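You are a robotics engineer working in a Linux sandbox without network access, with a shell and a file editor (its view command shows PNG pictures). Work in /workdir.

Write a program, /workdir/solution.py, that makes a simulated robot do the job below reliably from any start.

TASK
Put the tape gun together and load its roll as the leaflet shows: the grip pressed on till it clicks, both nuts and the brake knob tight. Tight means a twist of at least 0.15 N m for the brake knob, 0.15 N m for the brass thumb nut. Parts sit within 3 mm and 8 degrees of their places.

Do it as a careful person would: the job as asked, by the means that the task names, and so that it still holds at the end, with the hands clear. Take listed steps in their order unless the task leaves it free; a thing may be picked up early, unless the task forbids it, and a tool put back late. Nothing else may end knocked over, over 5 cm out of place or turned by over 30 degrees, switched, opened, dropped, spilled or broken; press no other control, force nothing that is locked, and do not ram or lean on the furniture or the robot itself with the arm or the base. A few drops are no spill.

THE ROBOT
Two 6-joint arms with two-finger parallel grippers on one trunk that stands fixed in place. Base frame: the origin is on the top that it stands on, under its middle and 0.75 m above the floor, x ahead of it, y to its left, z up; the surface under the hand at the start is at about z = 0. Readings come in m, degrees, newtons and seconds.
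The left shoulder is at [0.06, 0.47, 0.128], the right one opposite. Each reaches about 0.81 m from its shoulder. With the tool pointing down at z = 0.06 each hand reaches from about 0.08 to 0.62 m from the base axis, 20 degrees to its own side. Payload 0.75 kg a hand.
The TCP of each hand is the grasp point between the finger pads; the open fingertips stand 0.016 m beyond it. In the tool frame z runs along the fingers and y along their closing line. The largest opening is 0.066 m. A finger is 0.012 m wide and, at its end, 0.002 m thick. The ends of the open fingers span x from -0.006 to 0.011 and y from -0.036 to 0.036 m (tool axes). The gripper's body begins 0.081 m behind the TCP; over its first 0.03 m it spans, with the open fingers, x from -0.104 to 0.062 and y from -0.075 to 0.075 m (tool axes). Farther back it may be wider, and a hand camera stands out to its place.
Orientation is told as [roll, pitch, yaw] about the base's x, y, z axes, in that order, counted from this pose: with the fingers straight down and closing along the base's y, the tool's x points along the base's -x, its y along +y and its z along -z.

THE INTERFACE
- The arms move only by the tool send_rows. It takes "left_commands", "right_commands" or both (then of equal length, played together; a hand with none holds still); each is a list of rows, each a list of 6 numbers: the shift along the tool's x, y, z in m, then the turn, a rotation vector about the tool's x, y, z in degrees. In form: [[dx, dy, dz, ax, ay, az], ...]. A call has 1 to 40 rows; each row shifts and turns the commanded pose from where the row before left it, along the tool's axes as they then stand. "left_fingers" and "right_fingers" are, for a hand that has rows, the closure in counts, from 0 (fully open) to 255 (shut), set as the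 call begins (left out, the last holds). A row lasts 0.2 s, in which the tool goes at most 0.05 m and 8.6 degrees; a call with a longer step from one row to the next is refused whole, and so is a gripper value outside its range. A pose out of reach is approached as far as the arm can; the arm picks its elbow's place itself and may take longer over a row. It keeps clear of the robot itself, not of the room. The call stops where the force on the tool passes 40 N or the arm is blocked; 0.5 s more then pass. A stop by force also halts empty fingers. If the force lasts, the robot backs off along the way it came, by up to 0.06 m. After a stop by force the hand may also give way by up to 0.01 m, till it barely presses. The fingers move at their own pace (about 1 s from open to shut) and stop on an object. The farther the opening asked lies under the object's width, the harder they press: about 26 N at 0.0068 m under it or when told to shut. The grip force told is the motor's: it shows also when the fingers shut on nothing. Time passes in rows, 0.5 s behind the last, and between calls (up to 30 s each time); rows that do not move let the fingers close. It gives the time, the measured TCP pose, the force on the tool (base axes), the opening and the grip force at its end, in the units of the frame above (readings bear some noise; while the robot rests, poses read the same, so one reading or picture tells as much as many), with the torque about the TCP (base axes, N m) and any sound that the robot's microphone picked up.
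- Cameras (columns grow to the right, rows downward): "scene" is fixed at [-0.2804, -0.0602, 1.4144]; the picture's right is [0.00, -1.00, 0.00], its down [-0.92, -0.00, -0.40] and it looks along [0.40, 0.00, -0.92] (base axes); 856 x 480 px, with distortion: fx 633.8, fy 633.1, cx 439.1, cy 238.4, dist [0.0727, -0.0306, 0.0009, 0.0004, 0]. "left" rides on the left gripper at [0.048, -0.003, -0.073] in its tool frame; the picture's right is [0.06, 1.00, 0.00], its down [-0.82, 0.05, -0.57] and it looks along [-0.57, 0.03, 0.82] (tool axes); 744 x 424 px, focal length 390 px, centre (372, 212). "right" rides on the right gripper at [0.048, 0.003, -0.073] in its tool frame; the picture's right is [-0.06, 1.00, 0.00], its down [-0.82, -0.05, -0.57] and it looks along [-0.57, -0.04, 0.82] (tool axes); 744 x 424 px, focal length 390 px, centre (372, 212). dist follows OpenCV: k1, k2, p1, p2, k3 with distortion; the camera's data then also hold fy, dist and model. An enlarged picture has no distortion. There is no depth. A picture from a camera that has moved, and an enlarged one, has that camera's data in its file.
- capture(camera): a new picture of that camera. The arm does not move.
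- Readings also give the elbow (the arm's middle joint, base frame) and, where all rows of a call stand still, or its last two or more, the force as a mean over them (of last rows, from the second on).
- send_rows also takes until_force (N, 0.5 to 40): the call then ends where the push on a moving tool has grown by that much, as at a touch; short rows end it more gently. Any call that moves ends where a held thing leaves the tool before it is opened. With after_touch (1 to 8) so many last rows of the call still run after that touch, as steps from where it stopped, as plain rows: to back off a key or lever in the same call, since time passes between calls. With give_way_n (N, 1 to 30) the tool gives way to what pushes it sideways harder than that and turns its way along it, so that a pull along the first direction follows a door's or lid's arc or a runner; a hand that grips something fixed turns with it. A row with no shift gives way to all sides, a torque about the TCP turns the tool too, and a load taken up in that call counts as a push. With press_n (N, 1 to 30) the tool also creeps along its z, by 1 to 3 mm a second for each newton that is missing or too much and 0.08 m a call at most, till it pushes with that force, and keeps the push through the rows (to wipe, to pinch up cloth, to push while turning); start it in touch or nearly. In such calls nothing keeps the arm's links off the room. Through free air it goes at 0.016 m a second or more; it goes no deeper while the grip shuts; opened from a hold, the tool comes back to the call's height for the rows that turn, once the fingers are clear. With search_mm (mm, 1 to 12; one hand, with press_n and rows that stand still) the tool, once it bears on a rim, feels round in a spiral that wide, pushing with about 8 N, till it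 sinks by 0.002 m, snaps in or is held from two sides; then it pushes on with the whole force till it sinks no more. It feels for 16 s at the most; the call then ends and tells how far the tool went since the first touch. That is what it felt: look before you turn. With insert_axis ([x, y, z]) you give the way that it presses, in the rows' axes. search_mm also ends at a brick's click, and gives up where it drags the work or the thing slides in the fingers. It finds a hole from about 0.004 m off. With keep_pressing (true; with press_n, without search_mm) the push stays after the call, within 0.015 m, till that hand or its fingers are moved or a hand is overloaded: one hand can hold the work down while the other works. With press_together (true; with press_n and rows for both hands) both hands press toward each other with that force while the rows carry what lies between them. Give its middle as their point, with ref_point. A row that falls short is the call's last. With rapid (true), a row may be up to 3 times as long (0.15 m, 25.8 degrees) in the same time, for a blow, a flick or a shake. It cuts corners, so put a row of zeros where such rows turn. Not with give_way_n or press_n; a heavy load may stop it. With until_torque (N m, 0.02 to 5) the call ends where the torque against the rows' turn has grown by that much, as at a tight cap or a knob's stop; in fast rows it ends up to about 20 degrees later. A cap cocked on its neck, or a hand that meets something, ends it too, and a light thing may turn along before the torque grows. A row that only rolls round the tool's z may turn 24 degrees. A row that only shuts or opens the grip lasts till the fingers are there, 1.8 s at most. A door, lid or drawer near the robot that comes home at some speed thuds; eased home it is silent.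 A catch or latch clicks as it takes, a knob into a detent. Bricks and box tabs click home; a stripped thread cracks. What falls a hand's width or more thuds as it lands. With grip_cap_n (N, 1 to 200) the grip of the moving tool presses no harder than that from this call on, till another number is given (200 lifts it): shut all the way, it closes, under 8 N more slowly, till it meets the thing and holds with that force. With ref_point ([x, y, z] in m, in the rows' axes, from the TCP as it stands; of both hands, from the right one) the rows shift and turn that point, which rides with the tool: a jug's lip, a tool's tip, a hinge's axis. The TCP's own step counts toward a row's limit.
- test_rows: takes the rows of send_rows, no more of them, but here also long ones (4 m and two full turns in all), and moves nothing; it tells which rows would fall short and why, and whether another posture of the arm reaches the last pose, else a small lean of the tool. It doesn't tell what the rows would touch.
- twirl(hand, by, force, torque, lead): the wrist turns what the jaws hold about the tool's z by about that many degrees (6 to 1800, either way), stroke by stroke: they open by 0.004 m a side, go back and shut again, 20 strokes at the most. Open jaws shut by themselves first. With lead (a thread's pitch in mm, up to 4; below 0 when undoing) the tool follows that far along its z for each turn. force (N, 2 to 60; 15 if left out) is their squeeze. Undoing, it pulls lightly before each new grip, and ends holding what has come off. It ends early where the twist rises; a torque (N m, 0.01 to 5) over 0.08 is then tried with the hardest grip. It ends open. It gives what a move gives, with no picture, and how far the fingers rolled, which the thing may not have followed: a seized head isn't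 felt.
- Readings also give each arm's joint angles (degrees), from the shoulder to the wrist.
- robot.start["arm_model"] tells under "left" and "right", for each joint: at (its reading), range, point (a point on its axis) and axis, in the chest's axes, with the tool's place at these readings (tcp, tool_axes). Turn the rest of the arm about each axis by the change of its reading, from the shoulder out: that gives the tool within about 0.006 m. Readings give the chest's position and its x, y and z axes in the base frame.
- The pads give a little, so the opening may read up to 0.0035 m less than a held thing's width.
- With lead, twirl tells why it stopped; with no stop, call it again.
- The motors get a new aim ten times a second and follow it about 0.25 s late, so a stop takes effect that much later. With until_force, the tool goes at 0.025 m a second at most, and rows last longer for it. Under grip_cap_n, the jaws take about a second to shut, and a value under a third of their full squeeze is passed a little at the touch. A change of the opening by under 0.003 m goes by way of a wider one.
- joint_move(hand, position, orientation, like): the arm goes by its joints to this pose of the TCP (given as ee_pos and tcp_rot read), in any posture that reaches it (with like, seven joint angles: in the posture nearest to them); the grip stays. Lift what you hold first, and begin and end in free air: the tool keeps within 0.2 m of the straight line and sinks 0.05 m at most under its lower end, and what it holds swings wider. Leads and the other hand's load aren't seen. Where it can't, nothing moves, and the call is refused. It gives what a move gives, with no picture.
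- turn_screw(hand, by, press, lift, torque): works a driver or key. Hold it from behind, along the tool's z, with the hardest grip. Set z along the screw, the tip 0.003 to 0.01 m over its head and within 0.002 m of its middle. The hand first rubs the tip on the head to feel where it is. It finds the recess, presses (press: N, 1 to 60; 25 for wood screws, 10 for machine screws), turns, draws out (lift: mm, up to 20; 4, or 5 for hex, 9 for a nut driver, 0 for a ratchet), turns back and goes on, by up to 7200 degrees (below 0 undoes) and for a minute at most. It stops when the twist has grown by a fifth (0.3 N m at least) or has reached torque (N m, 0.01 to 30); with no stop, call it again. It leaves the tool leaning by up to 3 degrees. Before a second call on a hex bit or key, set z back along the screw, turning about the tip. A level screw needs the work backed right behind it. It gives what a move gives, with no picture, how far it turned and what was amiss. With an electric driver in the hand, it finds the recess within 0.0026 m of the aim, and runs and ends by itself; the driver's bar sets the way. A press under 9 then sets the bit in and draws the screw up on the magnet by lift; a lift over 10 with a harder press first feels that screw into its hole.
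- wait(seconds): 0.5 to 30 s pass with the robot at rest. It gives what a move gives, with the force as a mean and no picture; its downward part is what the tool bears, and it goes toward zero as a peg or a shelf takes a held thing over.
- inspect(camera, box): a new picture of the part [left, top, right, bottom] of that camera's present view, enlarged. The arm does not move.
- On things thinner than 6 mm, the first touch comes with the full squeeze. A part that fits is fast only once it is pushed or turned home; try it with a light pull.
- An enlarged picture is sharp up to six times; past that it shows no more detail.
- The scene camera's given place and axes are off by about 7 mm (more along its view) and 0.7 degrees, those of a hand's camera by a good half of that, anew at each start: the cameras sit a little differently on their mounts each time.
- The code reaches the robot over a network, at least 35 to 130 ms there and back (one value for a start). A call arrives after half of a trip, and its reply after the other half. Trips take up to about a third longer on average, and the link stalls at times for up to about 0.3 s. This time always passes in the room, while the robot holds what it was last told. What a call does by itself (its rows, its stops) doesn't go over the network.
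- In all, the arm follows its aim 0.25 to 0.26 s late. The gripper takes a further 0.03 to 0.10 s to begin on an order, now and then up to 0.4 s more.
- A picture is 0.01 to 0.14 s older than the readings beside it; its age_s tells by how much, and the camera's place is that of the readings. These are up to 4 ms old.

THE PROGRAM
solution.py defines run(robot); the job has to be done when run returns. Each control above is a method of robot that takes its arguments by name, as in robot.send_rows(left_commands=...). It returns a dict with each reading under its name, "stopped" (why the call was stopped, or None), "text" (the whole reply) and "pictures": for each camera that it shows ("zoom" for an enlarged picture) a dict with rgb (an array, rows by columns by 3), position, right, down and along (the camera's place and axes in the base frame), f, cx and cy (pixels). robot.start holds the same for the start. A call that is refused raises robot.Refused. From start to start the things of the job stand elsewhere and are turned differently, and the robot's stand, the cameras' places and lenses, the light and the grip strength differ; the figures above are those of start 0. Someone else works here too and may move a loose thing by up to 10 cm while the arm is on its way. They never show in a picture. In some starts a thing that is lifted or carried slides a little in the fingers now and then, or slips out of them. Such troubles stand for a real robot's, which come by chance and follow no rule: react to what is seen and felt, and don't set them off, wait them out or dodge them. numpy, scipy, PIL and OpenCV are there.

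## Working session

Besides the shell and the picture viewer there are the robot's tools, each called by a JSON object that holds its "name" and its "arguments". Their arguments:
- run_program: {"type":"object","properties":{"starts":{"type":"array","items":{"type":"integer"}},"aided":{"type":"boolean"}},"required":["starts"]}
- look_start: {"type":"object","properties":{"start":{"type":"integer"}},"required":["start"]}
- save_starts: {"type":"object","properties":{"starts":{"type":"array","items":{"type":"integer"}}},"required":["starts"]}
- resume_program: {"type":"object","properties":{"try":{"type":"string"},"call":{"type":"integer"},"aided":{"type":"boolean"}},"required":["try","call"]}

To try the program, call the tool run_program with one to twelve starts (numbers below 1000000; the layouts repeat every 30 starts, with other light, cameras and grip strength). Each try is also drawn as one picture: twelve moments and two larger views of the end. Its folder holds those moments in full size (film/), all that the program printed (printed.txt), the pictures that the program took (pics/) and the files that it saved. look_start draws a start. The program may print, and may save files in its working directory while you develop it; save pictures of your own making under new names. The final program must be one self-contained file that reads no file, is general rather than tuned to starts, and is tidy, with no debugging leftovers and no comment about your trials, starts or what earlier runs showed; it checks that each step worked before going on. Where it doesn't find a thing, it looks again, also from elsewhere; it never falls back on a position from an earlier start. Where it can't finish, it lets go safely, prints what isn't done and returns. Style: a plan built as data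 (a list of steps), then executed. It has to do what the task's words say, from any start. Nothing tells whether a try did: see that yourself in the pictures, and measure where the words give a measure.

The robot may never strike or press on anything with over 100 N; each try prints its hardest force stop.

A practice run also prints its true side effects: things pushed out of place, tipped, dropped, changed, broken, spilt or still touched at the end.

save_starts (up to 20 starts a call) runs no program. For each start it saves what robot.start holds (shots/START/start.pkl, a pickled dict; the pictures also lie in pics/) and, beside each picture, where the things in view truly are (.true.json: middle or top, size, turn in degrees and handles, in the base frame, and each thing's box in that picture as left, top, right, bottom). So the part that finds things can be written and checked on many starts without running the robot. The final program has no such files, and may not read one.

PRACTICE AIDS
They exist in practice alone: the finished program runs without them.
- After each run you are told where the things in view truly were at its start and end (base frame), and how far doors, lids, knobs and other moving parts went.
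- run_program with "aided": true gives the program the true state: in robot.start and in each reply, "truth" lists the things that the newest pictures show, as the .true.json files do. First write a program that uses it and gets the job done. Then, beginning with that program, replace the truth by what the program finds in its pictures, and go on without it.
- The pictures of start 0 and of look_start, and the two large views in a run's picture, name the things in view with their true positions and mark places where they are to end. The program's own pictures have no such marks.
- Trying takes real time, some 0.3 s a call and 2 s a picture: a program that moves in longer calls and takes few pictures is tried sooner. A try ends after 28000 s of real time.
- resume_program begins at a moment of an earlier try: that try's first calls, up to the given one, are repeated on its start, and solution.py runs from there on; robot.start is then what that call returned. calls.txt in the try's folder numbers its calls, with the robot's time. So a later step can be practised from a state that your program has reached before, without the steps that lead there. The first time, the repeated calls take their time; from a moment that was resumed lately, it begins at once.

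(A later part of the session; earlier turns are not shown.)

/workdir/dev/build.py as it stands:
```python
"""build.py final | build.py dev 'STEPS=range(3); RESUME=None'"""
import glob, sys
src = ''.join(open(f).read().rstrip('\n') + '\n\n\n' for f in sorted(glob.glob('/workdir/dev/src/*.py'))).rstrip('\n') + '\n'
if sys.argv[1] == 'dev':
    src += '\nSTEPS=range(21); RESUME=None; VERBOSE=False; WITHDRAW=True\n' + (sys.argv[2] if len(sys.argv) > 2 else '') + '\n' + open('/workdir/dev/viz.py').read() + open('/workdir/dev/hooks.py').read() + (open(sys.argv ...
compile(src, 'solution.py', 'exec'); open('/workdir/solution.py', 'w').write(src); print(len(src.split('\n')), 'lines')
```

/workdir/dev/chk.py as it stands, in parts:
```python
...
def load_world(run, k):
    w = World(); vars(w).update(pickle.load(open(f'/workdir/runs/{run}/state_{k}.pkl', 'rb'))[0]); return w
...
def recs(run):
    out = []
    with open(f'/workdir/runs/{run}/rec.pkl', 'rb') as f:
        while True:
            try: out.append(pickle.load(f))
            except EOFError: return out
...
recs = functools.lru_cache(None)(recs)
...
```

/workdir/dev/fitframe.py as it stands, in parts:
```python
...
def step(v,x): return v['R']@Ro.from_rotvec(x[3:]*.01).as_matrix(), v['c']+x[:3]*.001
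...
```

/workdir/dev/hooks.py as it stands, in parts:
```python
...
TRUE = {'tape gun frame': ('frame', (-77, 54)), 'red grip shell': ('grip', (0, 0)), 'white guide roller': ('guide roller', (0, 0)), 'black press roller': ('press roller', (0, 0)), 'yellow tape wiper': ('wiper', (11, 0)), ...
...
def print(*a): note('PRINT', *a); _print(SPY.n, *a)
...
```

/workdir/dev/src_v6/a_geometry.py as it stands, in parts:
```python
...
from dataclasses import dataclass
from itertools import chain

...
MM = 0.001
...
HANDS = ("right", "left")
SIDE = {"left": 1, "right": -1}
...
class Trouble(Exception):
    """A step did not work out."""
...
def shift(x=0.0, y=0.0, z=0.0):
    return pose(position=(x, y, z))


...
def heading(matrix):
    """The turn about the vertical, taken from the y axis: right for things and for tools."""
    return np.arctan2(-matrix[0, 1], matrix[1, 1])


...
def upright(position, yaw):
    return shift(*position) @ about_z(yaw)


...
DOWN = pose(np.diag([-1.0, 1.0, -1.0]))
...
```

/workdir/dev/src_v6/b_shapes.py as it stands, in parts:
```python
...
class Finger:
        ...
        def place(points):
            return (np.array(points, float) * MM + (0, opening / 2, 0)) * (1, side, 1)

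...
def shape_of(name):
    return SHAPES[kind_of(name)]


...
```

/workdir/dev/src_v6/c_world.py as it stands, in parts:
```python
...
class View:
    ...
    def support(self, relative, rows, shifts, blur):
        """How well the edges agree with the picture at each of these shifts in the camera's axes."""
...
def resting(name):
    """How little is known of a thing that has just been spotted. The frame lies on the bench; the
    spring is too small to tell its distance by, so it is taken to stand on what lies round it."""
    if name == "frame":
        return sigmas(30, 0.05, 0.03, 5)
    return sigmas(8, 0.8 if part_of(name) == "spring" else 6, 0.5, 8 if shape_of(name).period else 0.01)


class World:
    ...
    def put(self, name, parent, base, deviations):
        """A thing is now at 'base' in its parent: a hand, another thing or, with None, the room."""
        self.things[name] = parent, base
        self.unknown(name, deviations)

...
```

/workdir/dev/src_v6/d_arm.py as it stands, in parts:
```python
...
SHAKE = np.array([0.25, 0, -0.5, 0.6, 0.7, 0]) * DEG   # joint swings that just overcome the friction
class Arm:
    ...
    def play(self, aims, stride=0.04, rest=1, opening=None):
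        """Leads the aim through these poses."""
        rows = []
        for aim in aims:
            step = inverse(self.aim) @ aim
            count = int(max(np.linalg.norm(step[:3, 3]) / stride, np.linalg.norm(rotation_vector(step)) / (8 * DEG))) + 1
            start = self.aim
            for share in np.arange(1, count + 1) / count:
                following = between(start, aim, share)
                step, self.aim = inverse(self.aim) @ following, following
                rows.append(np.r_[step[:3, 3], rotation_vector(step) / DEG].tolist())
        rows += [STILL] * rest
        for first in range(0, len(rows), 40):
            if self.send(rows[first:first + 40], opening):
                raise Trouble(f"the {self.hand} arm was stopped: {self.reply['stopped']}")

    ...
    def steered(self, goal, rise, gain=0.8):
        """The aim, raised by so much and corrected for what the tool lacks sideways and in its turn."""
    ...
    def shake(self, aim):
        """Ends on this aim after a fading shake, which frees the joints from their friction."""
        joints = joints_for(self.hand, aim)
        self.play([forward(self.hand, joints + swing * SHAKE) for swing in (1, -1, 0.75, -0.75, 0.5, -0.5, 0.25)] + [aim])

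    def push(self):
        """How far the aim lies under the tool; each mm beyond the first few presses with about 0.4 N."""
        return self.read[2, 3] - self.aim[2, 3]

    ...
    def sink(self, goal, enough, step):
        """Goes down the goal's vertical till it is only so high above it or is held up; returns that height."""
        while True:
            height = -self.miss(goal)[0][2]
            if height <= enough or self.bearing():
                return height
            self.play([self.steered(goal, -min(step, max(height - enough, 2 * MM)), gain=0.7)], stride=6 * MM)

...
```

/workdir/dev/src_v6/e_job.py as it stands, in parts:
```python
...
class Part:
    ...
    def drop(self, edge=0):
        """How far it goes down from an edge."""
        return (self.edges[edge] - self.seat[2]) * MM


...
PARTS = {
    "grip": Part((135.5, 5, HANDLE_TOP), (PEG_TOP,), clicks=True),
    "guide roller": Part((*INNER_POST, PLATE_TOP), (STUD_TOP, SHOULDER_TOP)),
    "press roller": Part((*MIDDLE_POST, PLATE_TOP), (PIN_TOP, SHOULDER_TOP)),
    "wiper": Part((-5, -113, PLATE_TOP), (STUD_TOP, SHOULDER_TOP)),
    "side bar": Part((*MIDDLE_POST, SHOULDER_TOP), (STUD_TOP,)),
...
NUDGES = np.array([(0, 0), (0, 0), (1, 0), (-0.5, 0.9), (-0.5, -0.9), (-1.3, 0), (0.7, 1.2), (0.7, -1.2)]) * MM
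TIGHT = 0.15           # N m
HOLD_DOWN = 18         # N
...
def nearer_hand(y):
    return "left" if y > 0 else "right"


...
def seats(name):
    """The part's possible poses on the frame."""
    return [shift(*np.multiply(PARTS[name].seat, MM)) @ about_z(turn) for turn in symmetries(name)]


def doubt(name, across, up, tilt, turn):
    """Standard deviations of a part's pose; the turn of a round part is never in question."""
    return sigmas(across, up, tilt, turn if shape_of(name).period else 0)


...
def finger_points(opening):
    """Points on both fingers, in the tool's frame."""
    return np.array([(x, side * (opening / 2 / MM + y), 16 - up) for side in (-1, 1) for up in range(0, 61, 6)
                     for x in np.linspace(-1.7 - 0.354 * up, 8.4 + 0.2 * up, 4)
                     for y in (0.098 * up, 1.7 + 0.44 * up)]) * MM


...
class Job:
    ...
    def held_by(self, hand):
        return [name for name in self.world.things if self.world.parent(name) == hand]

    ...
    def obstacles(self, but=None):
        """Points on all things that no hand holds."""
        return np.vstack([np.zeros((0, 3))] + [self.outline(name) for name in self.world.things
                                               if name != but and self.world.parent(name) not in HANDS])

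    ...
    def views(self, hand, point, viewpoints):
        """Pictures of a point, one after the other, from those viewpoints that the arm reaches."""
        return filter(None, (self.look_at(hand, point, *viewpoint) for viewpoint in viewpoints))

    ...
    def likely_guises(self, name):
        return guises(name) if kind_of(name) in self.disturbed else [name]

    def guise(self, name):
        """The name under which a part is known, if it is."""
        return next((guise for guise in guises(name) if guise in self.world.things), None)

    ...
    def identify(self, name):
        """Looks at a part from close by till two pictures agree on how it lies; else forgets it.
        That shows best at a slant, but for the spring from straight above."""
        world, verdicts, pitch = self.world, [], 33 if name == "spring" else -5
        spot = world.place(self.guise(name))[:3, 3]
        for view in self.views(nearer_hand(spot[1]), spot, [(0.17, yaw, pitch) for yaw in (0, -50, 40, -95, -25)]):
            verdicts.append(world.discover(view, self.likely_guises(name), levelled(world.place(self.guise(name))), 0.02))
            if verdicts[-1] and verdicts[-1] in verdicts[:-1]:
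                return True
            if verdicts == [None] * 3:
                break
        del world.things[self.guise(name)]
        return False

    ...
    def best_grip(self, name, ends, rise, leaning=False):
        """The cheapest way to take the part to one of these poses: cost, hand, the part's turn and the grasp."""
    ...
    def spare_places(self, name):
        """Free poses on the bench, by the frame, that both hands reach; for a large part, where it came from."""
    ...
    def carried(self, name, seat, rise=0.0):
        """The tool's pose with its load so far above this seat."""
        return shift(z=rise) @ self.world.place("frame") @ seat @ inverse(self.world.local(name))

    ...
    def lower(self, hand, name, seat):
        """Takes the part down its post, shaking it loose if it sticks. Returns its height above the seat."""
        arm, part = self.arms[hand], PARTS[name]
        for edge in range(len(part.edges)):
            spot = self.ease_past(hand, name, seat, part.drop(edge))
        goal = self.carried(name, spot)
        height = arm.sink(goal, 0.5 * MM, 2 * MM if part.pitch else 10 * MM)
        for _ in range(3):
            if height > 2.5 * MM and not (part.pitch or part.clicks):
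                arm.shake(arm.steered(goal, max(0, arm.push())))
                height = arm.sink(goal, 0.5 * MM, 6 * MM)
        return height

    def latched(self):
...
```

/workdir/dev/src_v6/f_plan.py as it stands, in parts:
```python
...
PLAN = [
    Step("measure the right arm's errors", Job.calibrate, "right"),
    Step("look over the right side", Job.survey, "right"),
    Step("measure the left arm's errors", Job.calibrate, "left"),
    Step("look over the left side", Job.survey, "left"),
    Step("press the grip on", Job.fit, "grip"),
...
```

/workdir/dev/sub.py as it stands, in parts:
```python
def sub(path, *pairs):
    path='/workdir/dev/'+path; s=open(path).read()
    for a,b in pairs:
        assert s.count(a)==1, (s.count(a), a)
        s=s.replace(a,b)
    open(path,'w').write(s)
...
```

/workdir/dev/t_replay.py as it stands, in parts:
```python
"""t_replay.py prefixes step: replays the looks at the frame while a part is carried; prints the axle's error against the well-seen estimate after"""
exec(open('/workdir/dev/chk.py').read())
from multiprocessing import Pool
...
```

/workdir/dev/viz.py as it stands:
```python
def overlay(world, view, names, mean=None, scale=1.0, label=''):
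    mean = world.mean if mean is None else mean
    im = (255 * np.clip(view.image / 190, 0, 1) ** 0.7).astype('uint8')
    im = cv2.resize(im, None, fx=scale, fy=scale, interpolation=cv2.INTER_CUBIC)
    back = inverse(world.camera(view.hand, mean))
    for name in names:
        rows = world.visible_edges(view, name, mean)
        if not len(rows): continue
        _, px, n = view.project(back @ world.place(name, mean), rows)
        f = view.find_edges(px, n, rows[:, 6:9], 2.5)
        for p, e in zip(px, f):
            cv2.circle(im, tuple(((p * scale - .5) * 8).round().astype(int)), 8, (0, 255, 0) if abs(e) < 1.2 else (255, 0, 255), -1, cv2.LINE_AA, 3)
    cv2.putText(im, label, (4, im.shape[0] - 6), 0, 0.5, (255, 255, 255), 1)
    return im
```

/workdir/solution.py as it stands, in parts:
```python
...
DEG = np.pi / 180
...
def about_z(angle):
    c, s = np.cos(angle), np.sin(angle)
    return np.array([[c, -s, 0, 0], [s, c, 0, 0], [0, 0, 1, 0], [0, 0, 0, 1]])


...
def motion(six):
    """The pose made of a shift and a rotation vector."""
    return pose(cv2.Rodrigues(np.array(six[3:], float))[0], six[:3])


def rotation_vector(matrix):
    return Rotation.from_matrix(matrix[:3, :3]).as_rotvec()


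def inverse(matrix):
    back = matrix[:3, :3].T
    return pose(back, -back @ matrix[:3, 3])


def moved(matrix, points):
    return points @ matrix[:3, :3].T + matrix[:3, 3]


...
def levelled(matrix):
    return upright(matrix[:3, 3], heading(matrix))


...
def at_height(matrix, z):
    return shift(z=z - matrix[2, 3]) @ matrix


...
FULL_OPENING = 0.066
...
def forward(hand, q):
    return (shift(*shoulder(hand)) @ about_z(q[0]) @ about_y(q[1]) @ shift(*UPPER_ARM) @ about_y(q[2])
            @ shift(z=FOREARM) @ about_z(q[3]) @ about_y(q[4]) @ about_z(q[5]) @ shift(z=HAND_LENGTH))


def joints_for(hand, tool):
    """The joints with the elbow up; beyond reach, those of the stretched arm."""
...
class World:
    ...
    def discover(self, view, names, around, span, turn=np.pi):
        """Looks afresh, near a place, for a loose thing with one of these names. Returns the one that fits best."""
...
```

```bash
cd /workdir && cat > /tmp/e.py <<'E'
exec(open('/workdir/dev/sub.py').read())
sub('src/e_job.py',
('''        """Takes the part down its post, shaking it loose if it sticks. Returns its height above the seat."""
''','''        """Takes the part down its post and returns its height above the seat. If it catches on the
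        ledge under a thread, it is shaken on the spot and then with a bias to one side after another."""
'''),
('''        goal = self.carried(name, spot)
        height = arm.sink(goal, 0.5 * MM, 2 * MM if part.pitch else 10 * MM)
        for _ in range(3):
            if height > 2.5 * MM and not (part.pitch or part.clicks):
                arm.shake(arm.steered(goal, max(0, arm.push())))
                height = arm.sink(goal, 0.5 * MM, 6 * MM)
        return height
''','''        height = arm.sink(self.carried(name, spot), 0.5 * MM, 2 * MM if part.pitch else 10 * MM)
        for nudge in [NUDGES[0], *NUDGES, *NUDGES[2:] * -0.6]:
            if height < 5 * MM or part.pitch or part.clicks:
                return height
            lighter = max(0, arm.push()) + 2 * MM * (arm.support() > 8)
            arm.shake(arm.steered(self.carried(name, shift(*nudge) @ spot), lighter, gain=1.6))
            height = arm.sink(self.carried(name, spot), 0.5 * MM, 6 * MM)
        if height > 9 * MM:
            raise Trouble(f"the {name} sticks on its post")
        return height
'''),
('''        world, verdicts, pitch = self.world, [], 33 if name == "spring" else -5
        spot = world.place(self.guise(name))[:3, 3]
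        for view in self.views(nearer_hand(spot[1]), spot, [(0.17, yaw, pitch) for yaw in (0, -50, 40, -95, -25)]):
''','''        world, verdicts, pitches = self.world, [], (33, 20, 5) if name == "spring" else (-5, 10, -20)
        spot = world.place(self.guise(name))[:3, 3]
        viewpoints = [(0.17, yaw, pitch) for pitch in pitches for yaw in (0, -50, 40, -95, -25, -130)]
        for view in islice(self.views(nearer_hand(spot[1]), spot, viewpoints), 5):
'''))
sub('src/a_geometry.py',('from itertools import chain','from itertools import chain, islice'))
E
python3 /tmp/e.py
cat > dev/t_cover.py <<'E'
"""where on the bench can a moved part be seen close up, and be fetched?"""
exec(open('/workdir/dev/chk.py').read())
run = sys.argv[1]
class A:
    def __init__(s, w, h): s.w, s.h = w, h
    def tool(s): return shift(0.22, 0.36 * SIDE[s.h], 0.24) @ DOWN
    def view(s): return True
def job_at(k):
    j = Job.__new__(Job); j.world = load_world(run, k); j.arms = {h: A(j.world, h) for h in HANDS}; j.failed_grips = []; j.origin = {}; j.go = lambda *a: None; return j
if sys.argv[2] == 'views':
    j = job_at(18)
    for name, pitches in (('knob', (-5, 10, -20)), ('spring', (33, 20, 5))):
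        print(name)
        for x in np.arange(0.48, 0.03, -0.03):
            print('%.2f' % x, ' '.join('%2d' % sum(1 for _ in j.views(nearer_hand(y), np.array([x, y, 0.]), [(0.17, yaw, p) for p in pitches for yaw in (0, -50, 40, -95, -25, -130)])) for y in np.arange(0.48, -0.49, -0.03)))
else:
    for k in map(int, sys.argv[2:]):
        j = job_at(k); w = j.world; name = PLAN[k].subject; part = PARTS[name]
        home = w.place(name) if name in w.things else None
        print(name, home[:3, 3] if home is not None else None)
        ends = [w.place('frame') @ s for s in seats(name)]
        others = j.obstacles(name)[:, :2]
        for x in np.arange(0.46, 0.05, -0.04):
            row = ''
            for y in np.arange(0.46, -0.47, -0.04):
                near = home is None or np.hypot(x - home[0, 3], y - home[1, 3]) < 0.12 or (abs(y) < 0.17 and x < 0.3)
                if not near: row += '  '; continue
                if np.linalg.norm(others - (x, y), axis=1).min() < min(shape_of(name).radius, 0.03): row += ' o'; continue
                w.put(name, None, upright((x, y, 0), heading(home) if home is not None else 0), resting(name))
                c = j.best_grip(name, ends, part.drop() + 0.02)[0]
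                if c < np.inf: row += ' +'
                else: row += ' s' if j.best_grip(name, j.spare_places(name), 0.02)[0] < np.inf else ' X'
            print('%.2f' % x, row)
E
python3 dev/t_cover.py 032_start84 views
```

```text
knob
0.48 18 18 18 18 18 18 18 18 18 18 18 18 18 18 18 18 14 15 15 16 16 16 17 18 18 18 18 18 18 18 18 18 18
0.45 18 18 18 18 18 18 18 18 18 18 18 18 18 18 18 18 15 15 15 15 15 16 16 17 18 18 18 18 18 18 18 18 18
0.42 18 18 18 18 18 18 18 18 18 18 18 18 18 18 18 18 15 15 15 15 15 16 16 16 18 18 18 18 18 18 18 18 18
0.39 18 18 18 18 18 18 18 18 18 18 18 18 18 18 18 18 15 15 15 15 15 15 16 16 17 18 18 18 18 18 18 18 18
0.36 18 18 18 18 18 18 18 18 18 18 18 18 18 18 18 18 15 15 15 15 15 15 15 16 16 17 18 18 18 18 18 18 18
0.33 18 18 18 18 18 18 18 18 18 18 18 18 18 18 18 18 16 16 15 15 15 15 15 15 16 16 17 18 18 18 18 18 18
0.30 18 18 18 18 18 18 18 18 18 18 18 18 18 18 18 18 16 16 16 15 15 15 15 15 15 16 16 17 18 18 18 18 18
0.27 18 18 18 18 18 18 18 18 18 18 18 18 18 18 18 18 17 17 16 16 16 15 15 15 15 15 16 17 18 18 18 18 18
0.24 18 18 18 18 18 18 18 18 18 18 18 18 18 18 18 18 17 18 18 17 16 16 16 15 15 15 15 17 18 18 18 18 18
0.21 18 18 18 18 18 18 18 18 18 18 18 18 18 18 18 18 16 16 17 18 18 16 16 16 15 15 15 15 18 18 18 18 18
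0.18 18 18 18 18 18 18 18 18 18 18 18 18 17 16 16 16 14 14 14 14 14 16 16 16 16 16 15 15 16 18 18 18 18
0.15 18 18 18 18 18 18 18 18 18 18 18 16 14  8  8  8  5  5  5  5  9 13 16 16 17 18 17 16 16 17 18 18 18
0.12 17 17 18 17 18 18 18 18 18 18 18 16 13  7  6  6  3  3  3  3  7 11 15 15 16 17 18 18 18 17 17 18 16
0.09 18 15 17 18 18 18 18 18 18 18 18 17 13  7  2  2  2  2  2  2  6 11 15 15 15 15 16 17 18 18 18 16 16
0.06 18 16 16 17 18 18 18 18 18 18 18 17 13  5  0  0  0  0  0  0  4 11 15 15 15 15 15 17 18 18 18 18 16
spring
0.48 18 18 18 18 18 18 18 18 18 18 18 18 18 18 18 18 15 15 16 17 17 18 18 18 18 18 18 18 18 18 18 18 18
0.45 18 18 18 18 18 18 18 18 18 18 18 18 18 18 18 18 15 15 15 17 17 17 18 18 18 18 18 18 18 18 18 18 18
0.42 18 18 18 18 18 18 18 18 18 18 18 18 18 18 18 18 15 15 15 15 17 17 17 18 18 18 18 18 18 18 18 18 18
0.39 18 18 18 18 18 18 18 18 18 18 18 18 18 18 18 18 16 15 15 15 15 17 17 18 18 18 18 18 18 18 18 18 18
0.36 18 18 18 18 18 18 18 18 18 18 18 18 18 18 18 18 17 17 16 15 15 15 17 17 18 18 18 18 18 18 18 18 18
0.33 18 18 18 18 18 18 18 18 18 18 18 18 18 18 18 18 17 17 17 16 15 15 15 17 17 18 18 18 18 18 18 18 18
0.30 18 18 18 18 18 18 18 18 18 18 18 18 18 18 18 18 18 18 17 17 17 15 15 15 17 17 18 18 18 18 18 18 18
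0.27 18 18 18 18 18 18 18 18 18 18 18 18 18 18 18 18 18 18 18 17 17 17 16 15 15 17 17 18 18 18 18 18 18
0.24 18 18 18 18 18 18 18 18 18 18 18 18 18 18 18 18 18 18 18 18 18 17 17 17 15 15 17 17 18 18 18 18 18
0.21 18 18 18 18 18 18 18 18 18 18 18 18 18 18 18 18 18 18 18 18 18 18 18 17 17 16 16 17 18 18 18 18 18
0.18 18 18 18 18 18 18 18 18 18 18 18 18 18 18 18 18 17 17 17 18 18 18 18 18 18 17 17 17 18 18 18 18 18
0.15 18 18 18 18 18 18 18 18 18 18 18 18 17 15 15 15 14 14 14 14 15 17 17 18 18 18 17 18 17 18 18 18 18
0.12 18 18 18 18 18 18 18 18 18 18 18 18 15  7  6  6  3  3  3  4 10 15 17 17 17 17 18 18 18 18 18 18 18
0.09 18 18 18 18 18 18 18 18 18 18 18 17 14  3  0  0  0  0  0  0  6 13 15 15 16 17 18 18 18 18 18 18 18
0.06 18 18 18 18 18 18 18 18 18 18 18 17 14  3  0  0  0  0  0  0  5 13 17 17 17 17 18 18 18 18 18 18 17
```

```bash
cd /workdir && (for k in 4 5 7 8 9 11; do python3 dev/t_cover.py 032_start84 $k > /tmp/cov$k.txt 2>&1 & done; wait; for k in 13 14 15 16 17 18; do python3 dev/t_cover.py 032_start84 $k > /tmp/cov$k.txt 2>&1 & done; wait); paste /tmp/cov4.txt /tmp/cov5.txt /tmp/cov7.txt; paste /tmp/cov8.txt /tmp/cov9.txt /tmp/cov11.txt;  paste /tmp/cov13.txt /tmp/cov14.txt /tmp/cov15.txt; paste /tmp/cov16.txt /tmp/cov17.txt /tmp/cov18.txt
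```

```text
grip [ 0.26 -0.31  0.01]	guide roller [ 0.38 -0.24  0.01]	wiper [ 0.37 -0.34  0.01]
0.46                                                 	0.46                                  + + + +        	0.46                                        s s s s  
0.42                                                 	0.42                                + + + + + +      	0.42                                      s s s s s  
0.38                                        +        	0.38                                + o + + + o      	0.38                                      s s s s s s
0.34                                      o o o o    	0.34                                + + + o + o      	0.34                                      o s s s s  
0.30                                    o o + + + +  	0.30                                  o o + +        	0.30                                      o s s s s  
0.26                  o o o o + + + o   o + + + + +  	0.26                  + o o o + + + +   + +          	0.26                  o o o o + + s o       s s s    
0.22                  o o o + + + + o   o o o o + +  	0.22                  + o + + + + + +                	0.22                  o o o + + + s o                
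0.18                  s + + + + + + +     o o o +    	0.18                  + + + + + + + +                	0.18                  + + + + + + s s                
0.14                  s + + + + + + +                	0.14                  + + + + + + + +                	0.14                  + + + + + + s s                
0.10                  s + + + + + + +                	0.10                  + + + + + + + +                	0.10                  + + + + + + s s                
0.06                  s + + + + + + +                	0.06                  + + + + + + + +                	0.06                  + + + + + + s s                
side bar [ 0.3  -0.21  0.01]	first nut [ 0.21 -0.22  0.01]	second nut [ 0.21 -0.17  0.01]
0.46                                                 	0.46                                                 	0.46                                                 
0.42                                                 	0.42                                                 	0.42                                                 
0.38                                s s s s          	0.38                                                 	0.38                                                 
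0.34                              o s s s s s        	0.34                                                 	0.34                                                 
0.30                              o s s s s s        	0.30                                  + + +          	0.30                              s s s s            
0.26                  o o o o + + s s s s s s        	0.26                  + o o o + + + + + + + +        	0.26                  + o o o + + s s s s s          
0.22                  o o o + + + s o o o o o        	0.22                  + o o + + + + + o + o o o      	0.22                  + o o + + + s s s s o          
0.18                  + + + + + + s s o o            	0.18                  + + + + + + + + + + + o +      	0.18                  + + + + + + s s s s s          
0.14                  + + + + + + s s                	0.14                  + + + + + + + + + + + +        	0.14                  + + + + + + + s s s s          
0.10                  + + + + + + + s                	0.10                  + + + + + + + + + + +          	0.10                  + + + + + + + s s s            
0.06                  + + + + + + + s                	0.06                  + + + + + + + +                	0.06                  + + + + + + + s                
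washer [0.33 0.21 0.01]	hub [0.2  0.22 0.01]	roll [0.32 0.33 0.01]
0.46                                                 	0.46                                                 	0.46                                                 
0.42            + + + +                              	0.42                                                 	0.42      + + +                                      
0.38          o + + + o                              	0.38                                                 	0.38    + + + + +                                    
0.34          o + + + o o                            	0.34                                                 	0.34    + + + + + +                                  
0.30          o + + + o +                            	0.30            o + +                                	0.30    + + + + + +                                  
0.26          o + o + o o o o + + s s                	0.26          o + + + o o o o + + s s                	0.26    + o o + +     o o o o + + + s                
0.22            o o o o o o + + + s s                	0.22        o o + + + o o o + + + s s                	0.22      o o o       o o o + + + + s                
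0.18                  + + + + + + s s                	0.18        o o + + + + + + + + + s s                	0.18                  + + + + + + + s                
0.14                  + + + + + + + s                	0.14          + + + + + + + + + + s s                	0.14                  + + + + + + + +                
0.10                  + + + + + + + s                	0.10            + + + + + + + + + s s                	0.10                  + + + + + + + +                
0.06                  + + + + + + + s                	0.06                  + + + + + + s s                	0.06                  + + + + + + + +                
disc [0.2  0.36 0.01]	spring [ 0.2  -0.33  0.01]	knob [ 0.2  -0.28  0.01]
0.46                                                 	0.46                                                 	0.46                                                 
0.42                                                 	0.42                                                 	0.42                                                 
0.38                                                 	0.38                                                 	0.38                                                 
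0.34                                                 	0.34                                                 	0.34                                                 
0.30    + + + +                                      	0.30                                        s s s    	0.30                                    s s s s      
0.26    + + + + +     o o o o + + s s                	0.26                  + o o o + + s s     s s s s s  	0.26                  o o o o + + s s s s s s s s    
0.22  + + + + + +     o o o + + + s s                	0.22                  + o + + + + s s   s s s s s s  	0.22                  o o o + + + s s s s s s s s    
0.18  + + + + + +     + + + + + + s s                	0.18                  + + + + + + s s   s s s s s s  	0.18                  + + + + + + s s s s s s s s    
0.14    + + + + +     + + + + + + + s                	0.14                  + + + + + + + s     s s s s s  	0.14                  + + + + + + + s s s s s s s    
0.10    + + + +       + + + + + + + s                	0.10                  + + + + + + + s       s s s    	0.10                  + + + + + + + s   s s s s      
0.06                  + + + + + + + s                	0.06                  + + + + + + + s                	0.06                  + + + + + + + s                
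```

```bash
cd /workdir && cat > /tmp/e.py <<'E'
exec(open('/workdir/dev/sub.py').read())
sub('src/e_job.py',
('''        world, verdicts, pitches = self.world, [], (33, 20, 5) if name == "spring" else (-5, 10, -20)
''','''        world, verdicts, pitches = self.world, [], (33, 15, -5) if name == "spring" else (-5, 15, -20)
'''),('(0, -50, 40, -95, -25, -130)]','(0, -50, 40, -95, -25, -130, 100)]'))
sub('t_cover.py',("(('knob', (-5, 10, -20)), ('spring', (33, 20, 5)))","(('knob', (-5, 15, -20)), ('spring', (33, 15, -5)))"),("-25, -130)","-25, -130, 100)"),("np.arange(0.48, 0.03, -0.03)","np.arange(0.18, 0.03, -0.03)"))
E
python3 /tmp/e.py; python3 dev/t_cover.py 032_start84 views; cat > /tmp/c.py <<'E'
exec(open('/workdir/dev/chk.py').read())
for run in sorted(r for r in os.listdir('/workdir/runs') if r[:3] in ('020','023','028','031','032')):
    try: R = recs(run)
    except Exception as e: print(run, 'x'); continue
    last = {}; out = []
    for r in R:
        held = [n for n, e in r[4]['things'].items() if e[0] in HANDS]
        for t in r[5]:
            n = TRUE[t['name']][0]
            if n == 'nut': continue
            c = np.array(t['centre'])
            if n in last:
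                d = np.linalg.norm(c[:2] - last[n][0][:2])
                if d > 0.02 and (n == 'frame' or (c[2] < 0.04 and last[n][0][2] < 0.04 and abs(c[2] - last[n][0][2]) < 0.012 and not last[n][1] and n not in held and r[4]['things'].get(n, (None,))[0] is None)): out.append('%s@%d %s->%s' % (n, r[0], np.round(last[n][0][:2], 2), np.round(c[:2], 2)))
            last[n] = c, n in held
    if out: print(run, out)
E
python3 /tmp/c.py
```

```text
knob
0.18 21 21 21 21 21 21 21 21 20 19 19 19 18 17 16 16 17 17 17 17 17 19 19 19 19 19 19 18 20 21 21 21 21
0.15 21 21 21 21 21 21 21 19 19 19 19 17 14  9  9  9  9 10 10 10 13 16 19 19 20 21 20 20 19 20 21 21 21
0.12 20 20 21 20 21 21 20 19 19 18 18 16 13  7  6  6  6  6  6  6 10 15 19 19 19 20 21 21 21 20 20 21 19
0.09 21 18 20 21 21 19 19 19 18 18 18 17 13  5  2  2  2  2  2  5  9 15 18 18 18 19 19 20 21 21 21 19 19
0.06 19 19 19 20 21 21 20 19 19 19 19 17 13  4  0  0  0  0  0  3  7 16 18 19 19 19 19 20 21 21 20 19 19
spring
0.18 21 21 21 21 21 21 21 21 21 20 20 20 20 20 19 19 20 20 20 20 20 21 21 20 20 20 20 19 21 21 21 21 21
0.15 21 21 21 21 21 21 21 20 20 20 20 19 17 14 13 13 14 15 15 15 17 19 20 20 21 21 21 21 20 21 21 21 21
0.12 21 21 21 21 21 21 21 20 20 19 18 17 14  7  6  6  6  6  6  7 13 18 20 20 20 21 21 21 21 21 21 21 21
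0.09 21 20 21 21 21 20 20 20 19 19 19 19 14  3  1  1  1  1  1  3 10 17 18 18 19 20 20 21 21 21 21 20 20
0.06 20 20 20 21 21 21 21 20 20 20 20 19 14  3  0  0  0  0  0  2  8 18 19 20 20 20 20 21 21 21 21 20 20
020_start33 ['frame@835 [ 0.28 -0.01]->[0.3  0.06]', 'disc@835 [0.24 0.34]->[0.23 0.38]']
020_start40 ['grip@42 [ 0.24 -0.32]->[ 0.27 -0.32]']
031_start66 ['knob@876 [ 0.19 -0.28]->[ 0.24 -0.31]']
031_start75 ['frame@522 [ 0.29 -0.02]->[ 0.25 -0.03]']
032_start85 ['knob@912 [ 0.17 -0.03]->[0.16 0.04]']
```

```bash
cd /workdir && python3 dev/build.py final && python3 dev/lint.py solution.py | grep -v "unused local"; awk 'length>120{print FILENAME":"FNR": "$0}' dev/src/*.py
```

```text
1878 lines
long lines [246, 905, 955, 979, 1133, 1204, 1325, 1441, 1529, 1671]
dev/src/b_shapes.py:98:         layers = (narrow, self.bottom), (wide, self.bottom + self.soft), (wide, self.top - self.soft), (narrow, self.top)
dev/src/d_arm.py:57:             count = int(max(np.linalg.norm(step[:3, 3]) / stride, np.linalg.norm(rotation_vector(step)) / (8 * DEG))) + 1
dev/src/d_arm.py:107:         spin = rotation_vector(motion([0, 0, 0, *gain * turn * (np.abs(turn) > 0.3 * DEG)]) @ self.aim @ inverse(wanted))
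dev/src/d_arm.py:131:         self.play([forward(self.hand, joints + swing * SHAKE) for swing in (1, -1, 0.75, -0.75, 0.5, -0.5, 0.25)] + [aim])
dev/src/e_job.py:81: SEARCH_SPOTS = [(x, y) for y in (-0.36, -0.22, -0.07, 0.07, 0.22, 0.36) for x in (0.2, 0.34)] + [(0.04, -0.24), (0.04, 0.24)]
dev/src/e_job.py:152:         own = np.vstack([moved(tool, finger_points(FULL_OPENING)), *map(self.outline, self.held_by(hand))]) - tool[:3, 3]
dev/src/e_job.py:273:             verdicts.append(world.discover(view, self.likely_guises(name), levelled(world.place(self.guise(name))), 0.02))
dev/src/e_job.py:389:         places = [upright((x, y * SIDE[hand], 0), yaw * DEG) for hand in HANDS for x in (0.08, 0.05) for y in (0.2, 0.24, 0.16)
dev/src/e_job.py:477:         self.world.put(name, None, at_height(levelled(self.world.place(name)), ends[0][2, 3]), doubt(name, 1, 1.5, 1, 1))
dev/src/e_job.py:619:         world.put(name, "frame", shift(z=height if part.pitch else 0) @ seat @ about_z(-turn), doubt(name, 0.6, 2, 1, 3))
```

```bash
cd /workdir && cat > /tmp/e.py <<'E'
exec(open('/workdir/dev/sub.py').read())
sub('src/b_shapes.py',
('''        layers = (narrow, self.bottom), (wide, self.bottom + self.soft), (wide, self.top - self.soft), (narrow, self.top)
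''','''        layers = zip((narrow, wide, wide, narrow),
                     (self.bottom, self.bottom + self.soft, self.top - self.soft, self.top))
'''))
sub('src/d_arm.py',
('''            step = inverse(self.aim) @ aim
            count = int(max(np.linalg.norm(step[:3, 3]) / stride, np.linalg.norm(rotation_vector(step)) / (8 * DEG))) + 1
            start = self.aim
''','''            start, step = self.aim, inverse(self.aim) @ aim
            length, angle = np.linalg.norm(step[:3, 3]), np.linalg.norm(rotation_vector(step))
            count = int(max(length / stride, angle / (8 * DEG))) + 1
'''),
('''        spin = rotation_vector(motion([0, 0, 0, *gain * turn * (np.abs(turn) > 0.3 * DEG)]) @ self.aim @ inverse(wanted))
''','''        turn *= gain * (np.abs(turn) > 0.3 * DEG)
        spin = rotation_vector(motion([0, 0, 0, *turn]) @ self.aim @ inverse(wanted))
'''),
('''        joints = joints_for(self.hand, aim)
        self.play([forward(self.hand, joints + swing * SHAKE) for swing in (1, -1, 0.75, -0.75, 0.5, -0.5, 0.25)] + [aim])
''','''        joints, swings = joints_for(self.hand, aim), (1, -1, 0.75, -0.75, 0.5, -0.5, 0.25)
        self.play([forward(self.hand, joints + swing * SHAKE) for swing in swings] + [aim])
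'''))
sub('src/e_job.py',
('''SEARCH_SPOTS = [(x, y) for y in (-0.36, -0.22, -0.07, 0.07, 0.22, 0.36) for x in (0.2, 0.34)] + [(0.04, -0.24), (0.04, 0.24)]
''','''SEARCH_SPOTS = [*((x, y) for y in (-0.36, -0.22, -0.07, 0.07, 0.22, 0.36) for x in (0.2, 0.34)),
                (0.04, -0.24), (0.04, 0.24)]
'''),
('''TIGHT = 0.15 ''','''JIGGLES = np.vstack([NUDGES[:1], NUDGES, -0.6 * NUDGES[2:]])
TIGHT = 0.15 '''),
('''[NUDGES[0], *NUDGES, *NUDGES[2:] * -0.6]''','JIGGLES'),
('''        own = np.vstack([moved(tool, finger_points(FULL_OPENING)), *map(self.outline, self.held_by(hand))]) - tool[:3, 3]
''','''        fingers = moved(tool, finger_points(FULL_OPENING))
        own = np.vstack([fingers, *map(self.outline, self.held_by(hand))]) - tool[:3, 3]
'''),
('''            verdicts.append(world.discover(view, self.likely_guises(name), levelled(world.place(self.guise(name))), 0.02))
''','''            around = levelled(world.place(self.guise(name)))
            verdicts.append(world.discover(view, self.likely_guises(name), around, 0.02))
'''),
('''        places = [upright((x, y * SIDE[hand], 0), yaw * DEG) for hand in HANDS for x in (0.08, 0.05) for y in (0.2, 0.24, 0.16)
                  for yaw in range(-180, 180, 15) if np.linalg.norm(others - (x, y * SIDE[hand]), axis=1).min() > 0.05]
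''','''        spots = [(x, y * SIDE[hand]) for hand in HANDS for x in (0.08, 0.05) for y in (0.2, 0.24, 0.16)]
        places = [upright((*spot, 0), yaw * DEG) for spot in spots for yaw in range(-180, 180, 15)
                  if np.linalg.norm(others - spot, axis=1).min() > 0.05]
'''),
('''        self.world.put(name, None, at_height(levelled(self.world.place(name)), ends[0][2, 3]), doubt(name, 1, 1.5, 1, 1))
''','''        place = at_height(levelled(self.world.place(name)), ends[0][2, 3])
        self.world.put(name, None, place, doubt(name, 1, 1.5, 1, 1))
'''),
('''        world.put(name, "frame", shift(z=height if part.pitch else 0) @ seat @ about_z(-turn), doubt(name, 0.6, 2, 1, 3))
''','''        place = shift(z=height) @ seat @ about_z(-turn) if part.pitch else seat
        world.put(name, "frame", place, doubt(name, 0.6, 2, 1, 3))
'''))
E
python3 /tmp/e.py; python3 dev/build.py final && python3 dev/lint.py solution.py | grep -v "unused local"; grep -n "def lower" -A20 dev/src/e_job.py
```

```text
1887 lines
long lines []
569:    def lower(self, hand, name, seat):
570-        """Takes the part down its post and returns its height above the seat. If it catches on the
571-        ledge under a thread, it is shaken on the spot and then with a bias to one side after another."""
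572-        arm, part = self.arms[hand], PARTS[name]
573-        for edge in range(len(part.edges)):
574-            spot = self.ease_past(hand, name, seat, part.drop(edge))
575-        height = arm.sink(self.carried(name, spot), 0.5 * MM, 2 * MM if part.pitch else 10 * MM)
576-        for nudge in JIGGLES:
577-            if height < 5 * MM or part.pitch or part.clicks:
578-                return height
579-            lighter = max(0, arm.push()) + 2 * MM * (arm.support() > 8)
580-            arm.shake(arm.steered(self.carried(name, shift(*nudge) @ spot), lighter, gain=1.6))
581-            height = arm.sink(self.carried(name, spot), 0.5 * MM, 6 * MM)
582-        if height > 9 * MM:
583-            raise Trouble(f"the {name} sticks on its post")
584-        return height
585-
586-    def latched(self):
587-        return [sound for sound in self.sounds if sound in ("snap", "click", "pop")][-1:] not in ([], ["pop"])
588-
589-    def touch_grip(self, spot):
```

```bash
cd /workdir && cp -r dev/src dev/src_v7 && python3 dev/build.py dev
```

```text
2001 lines
```

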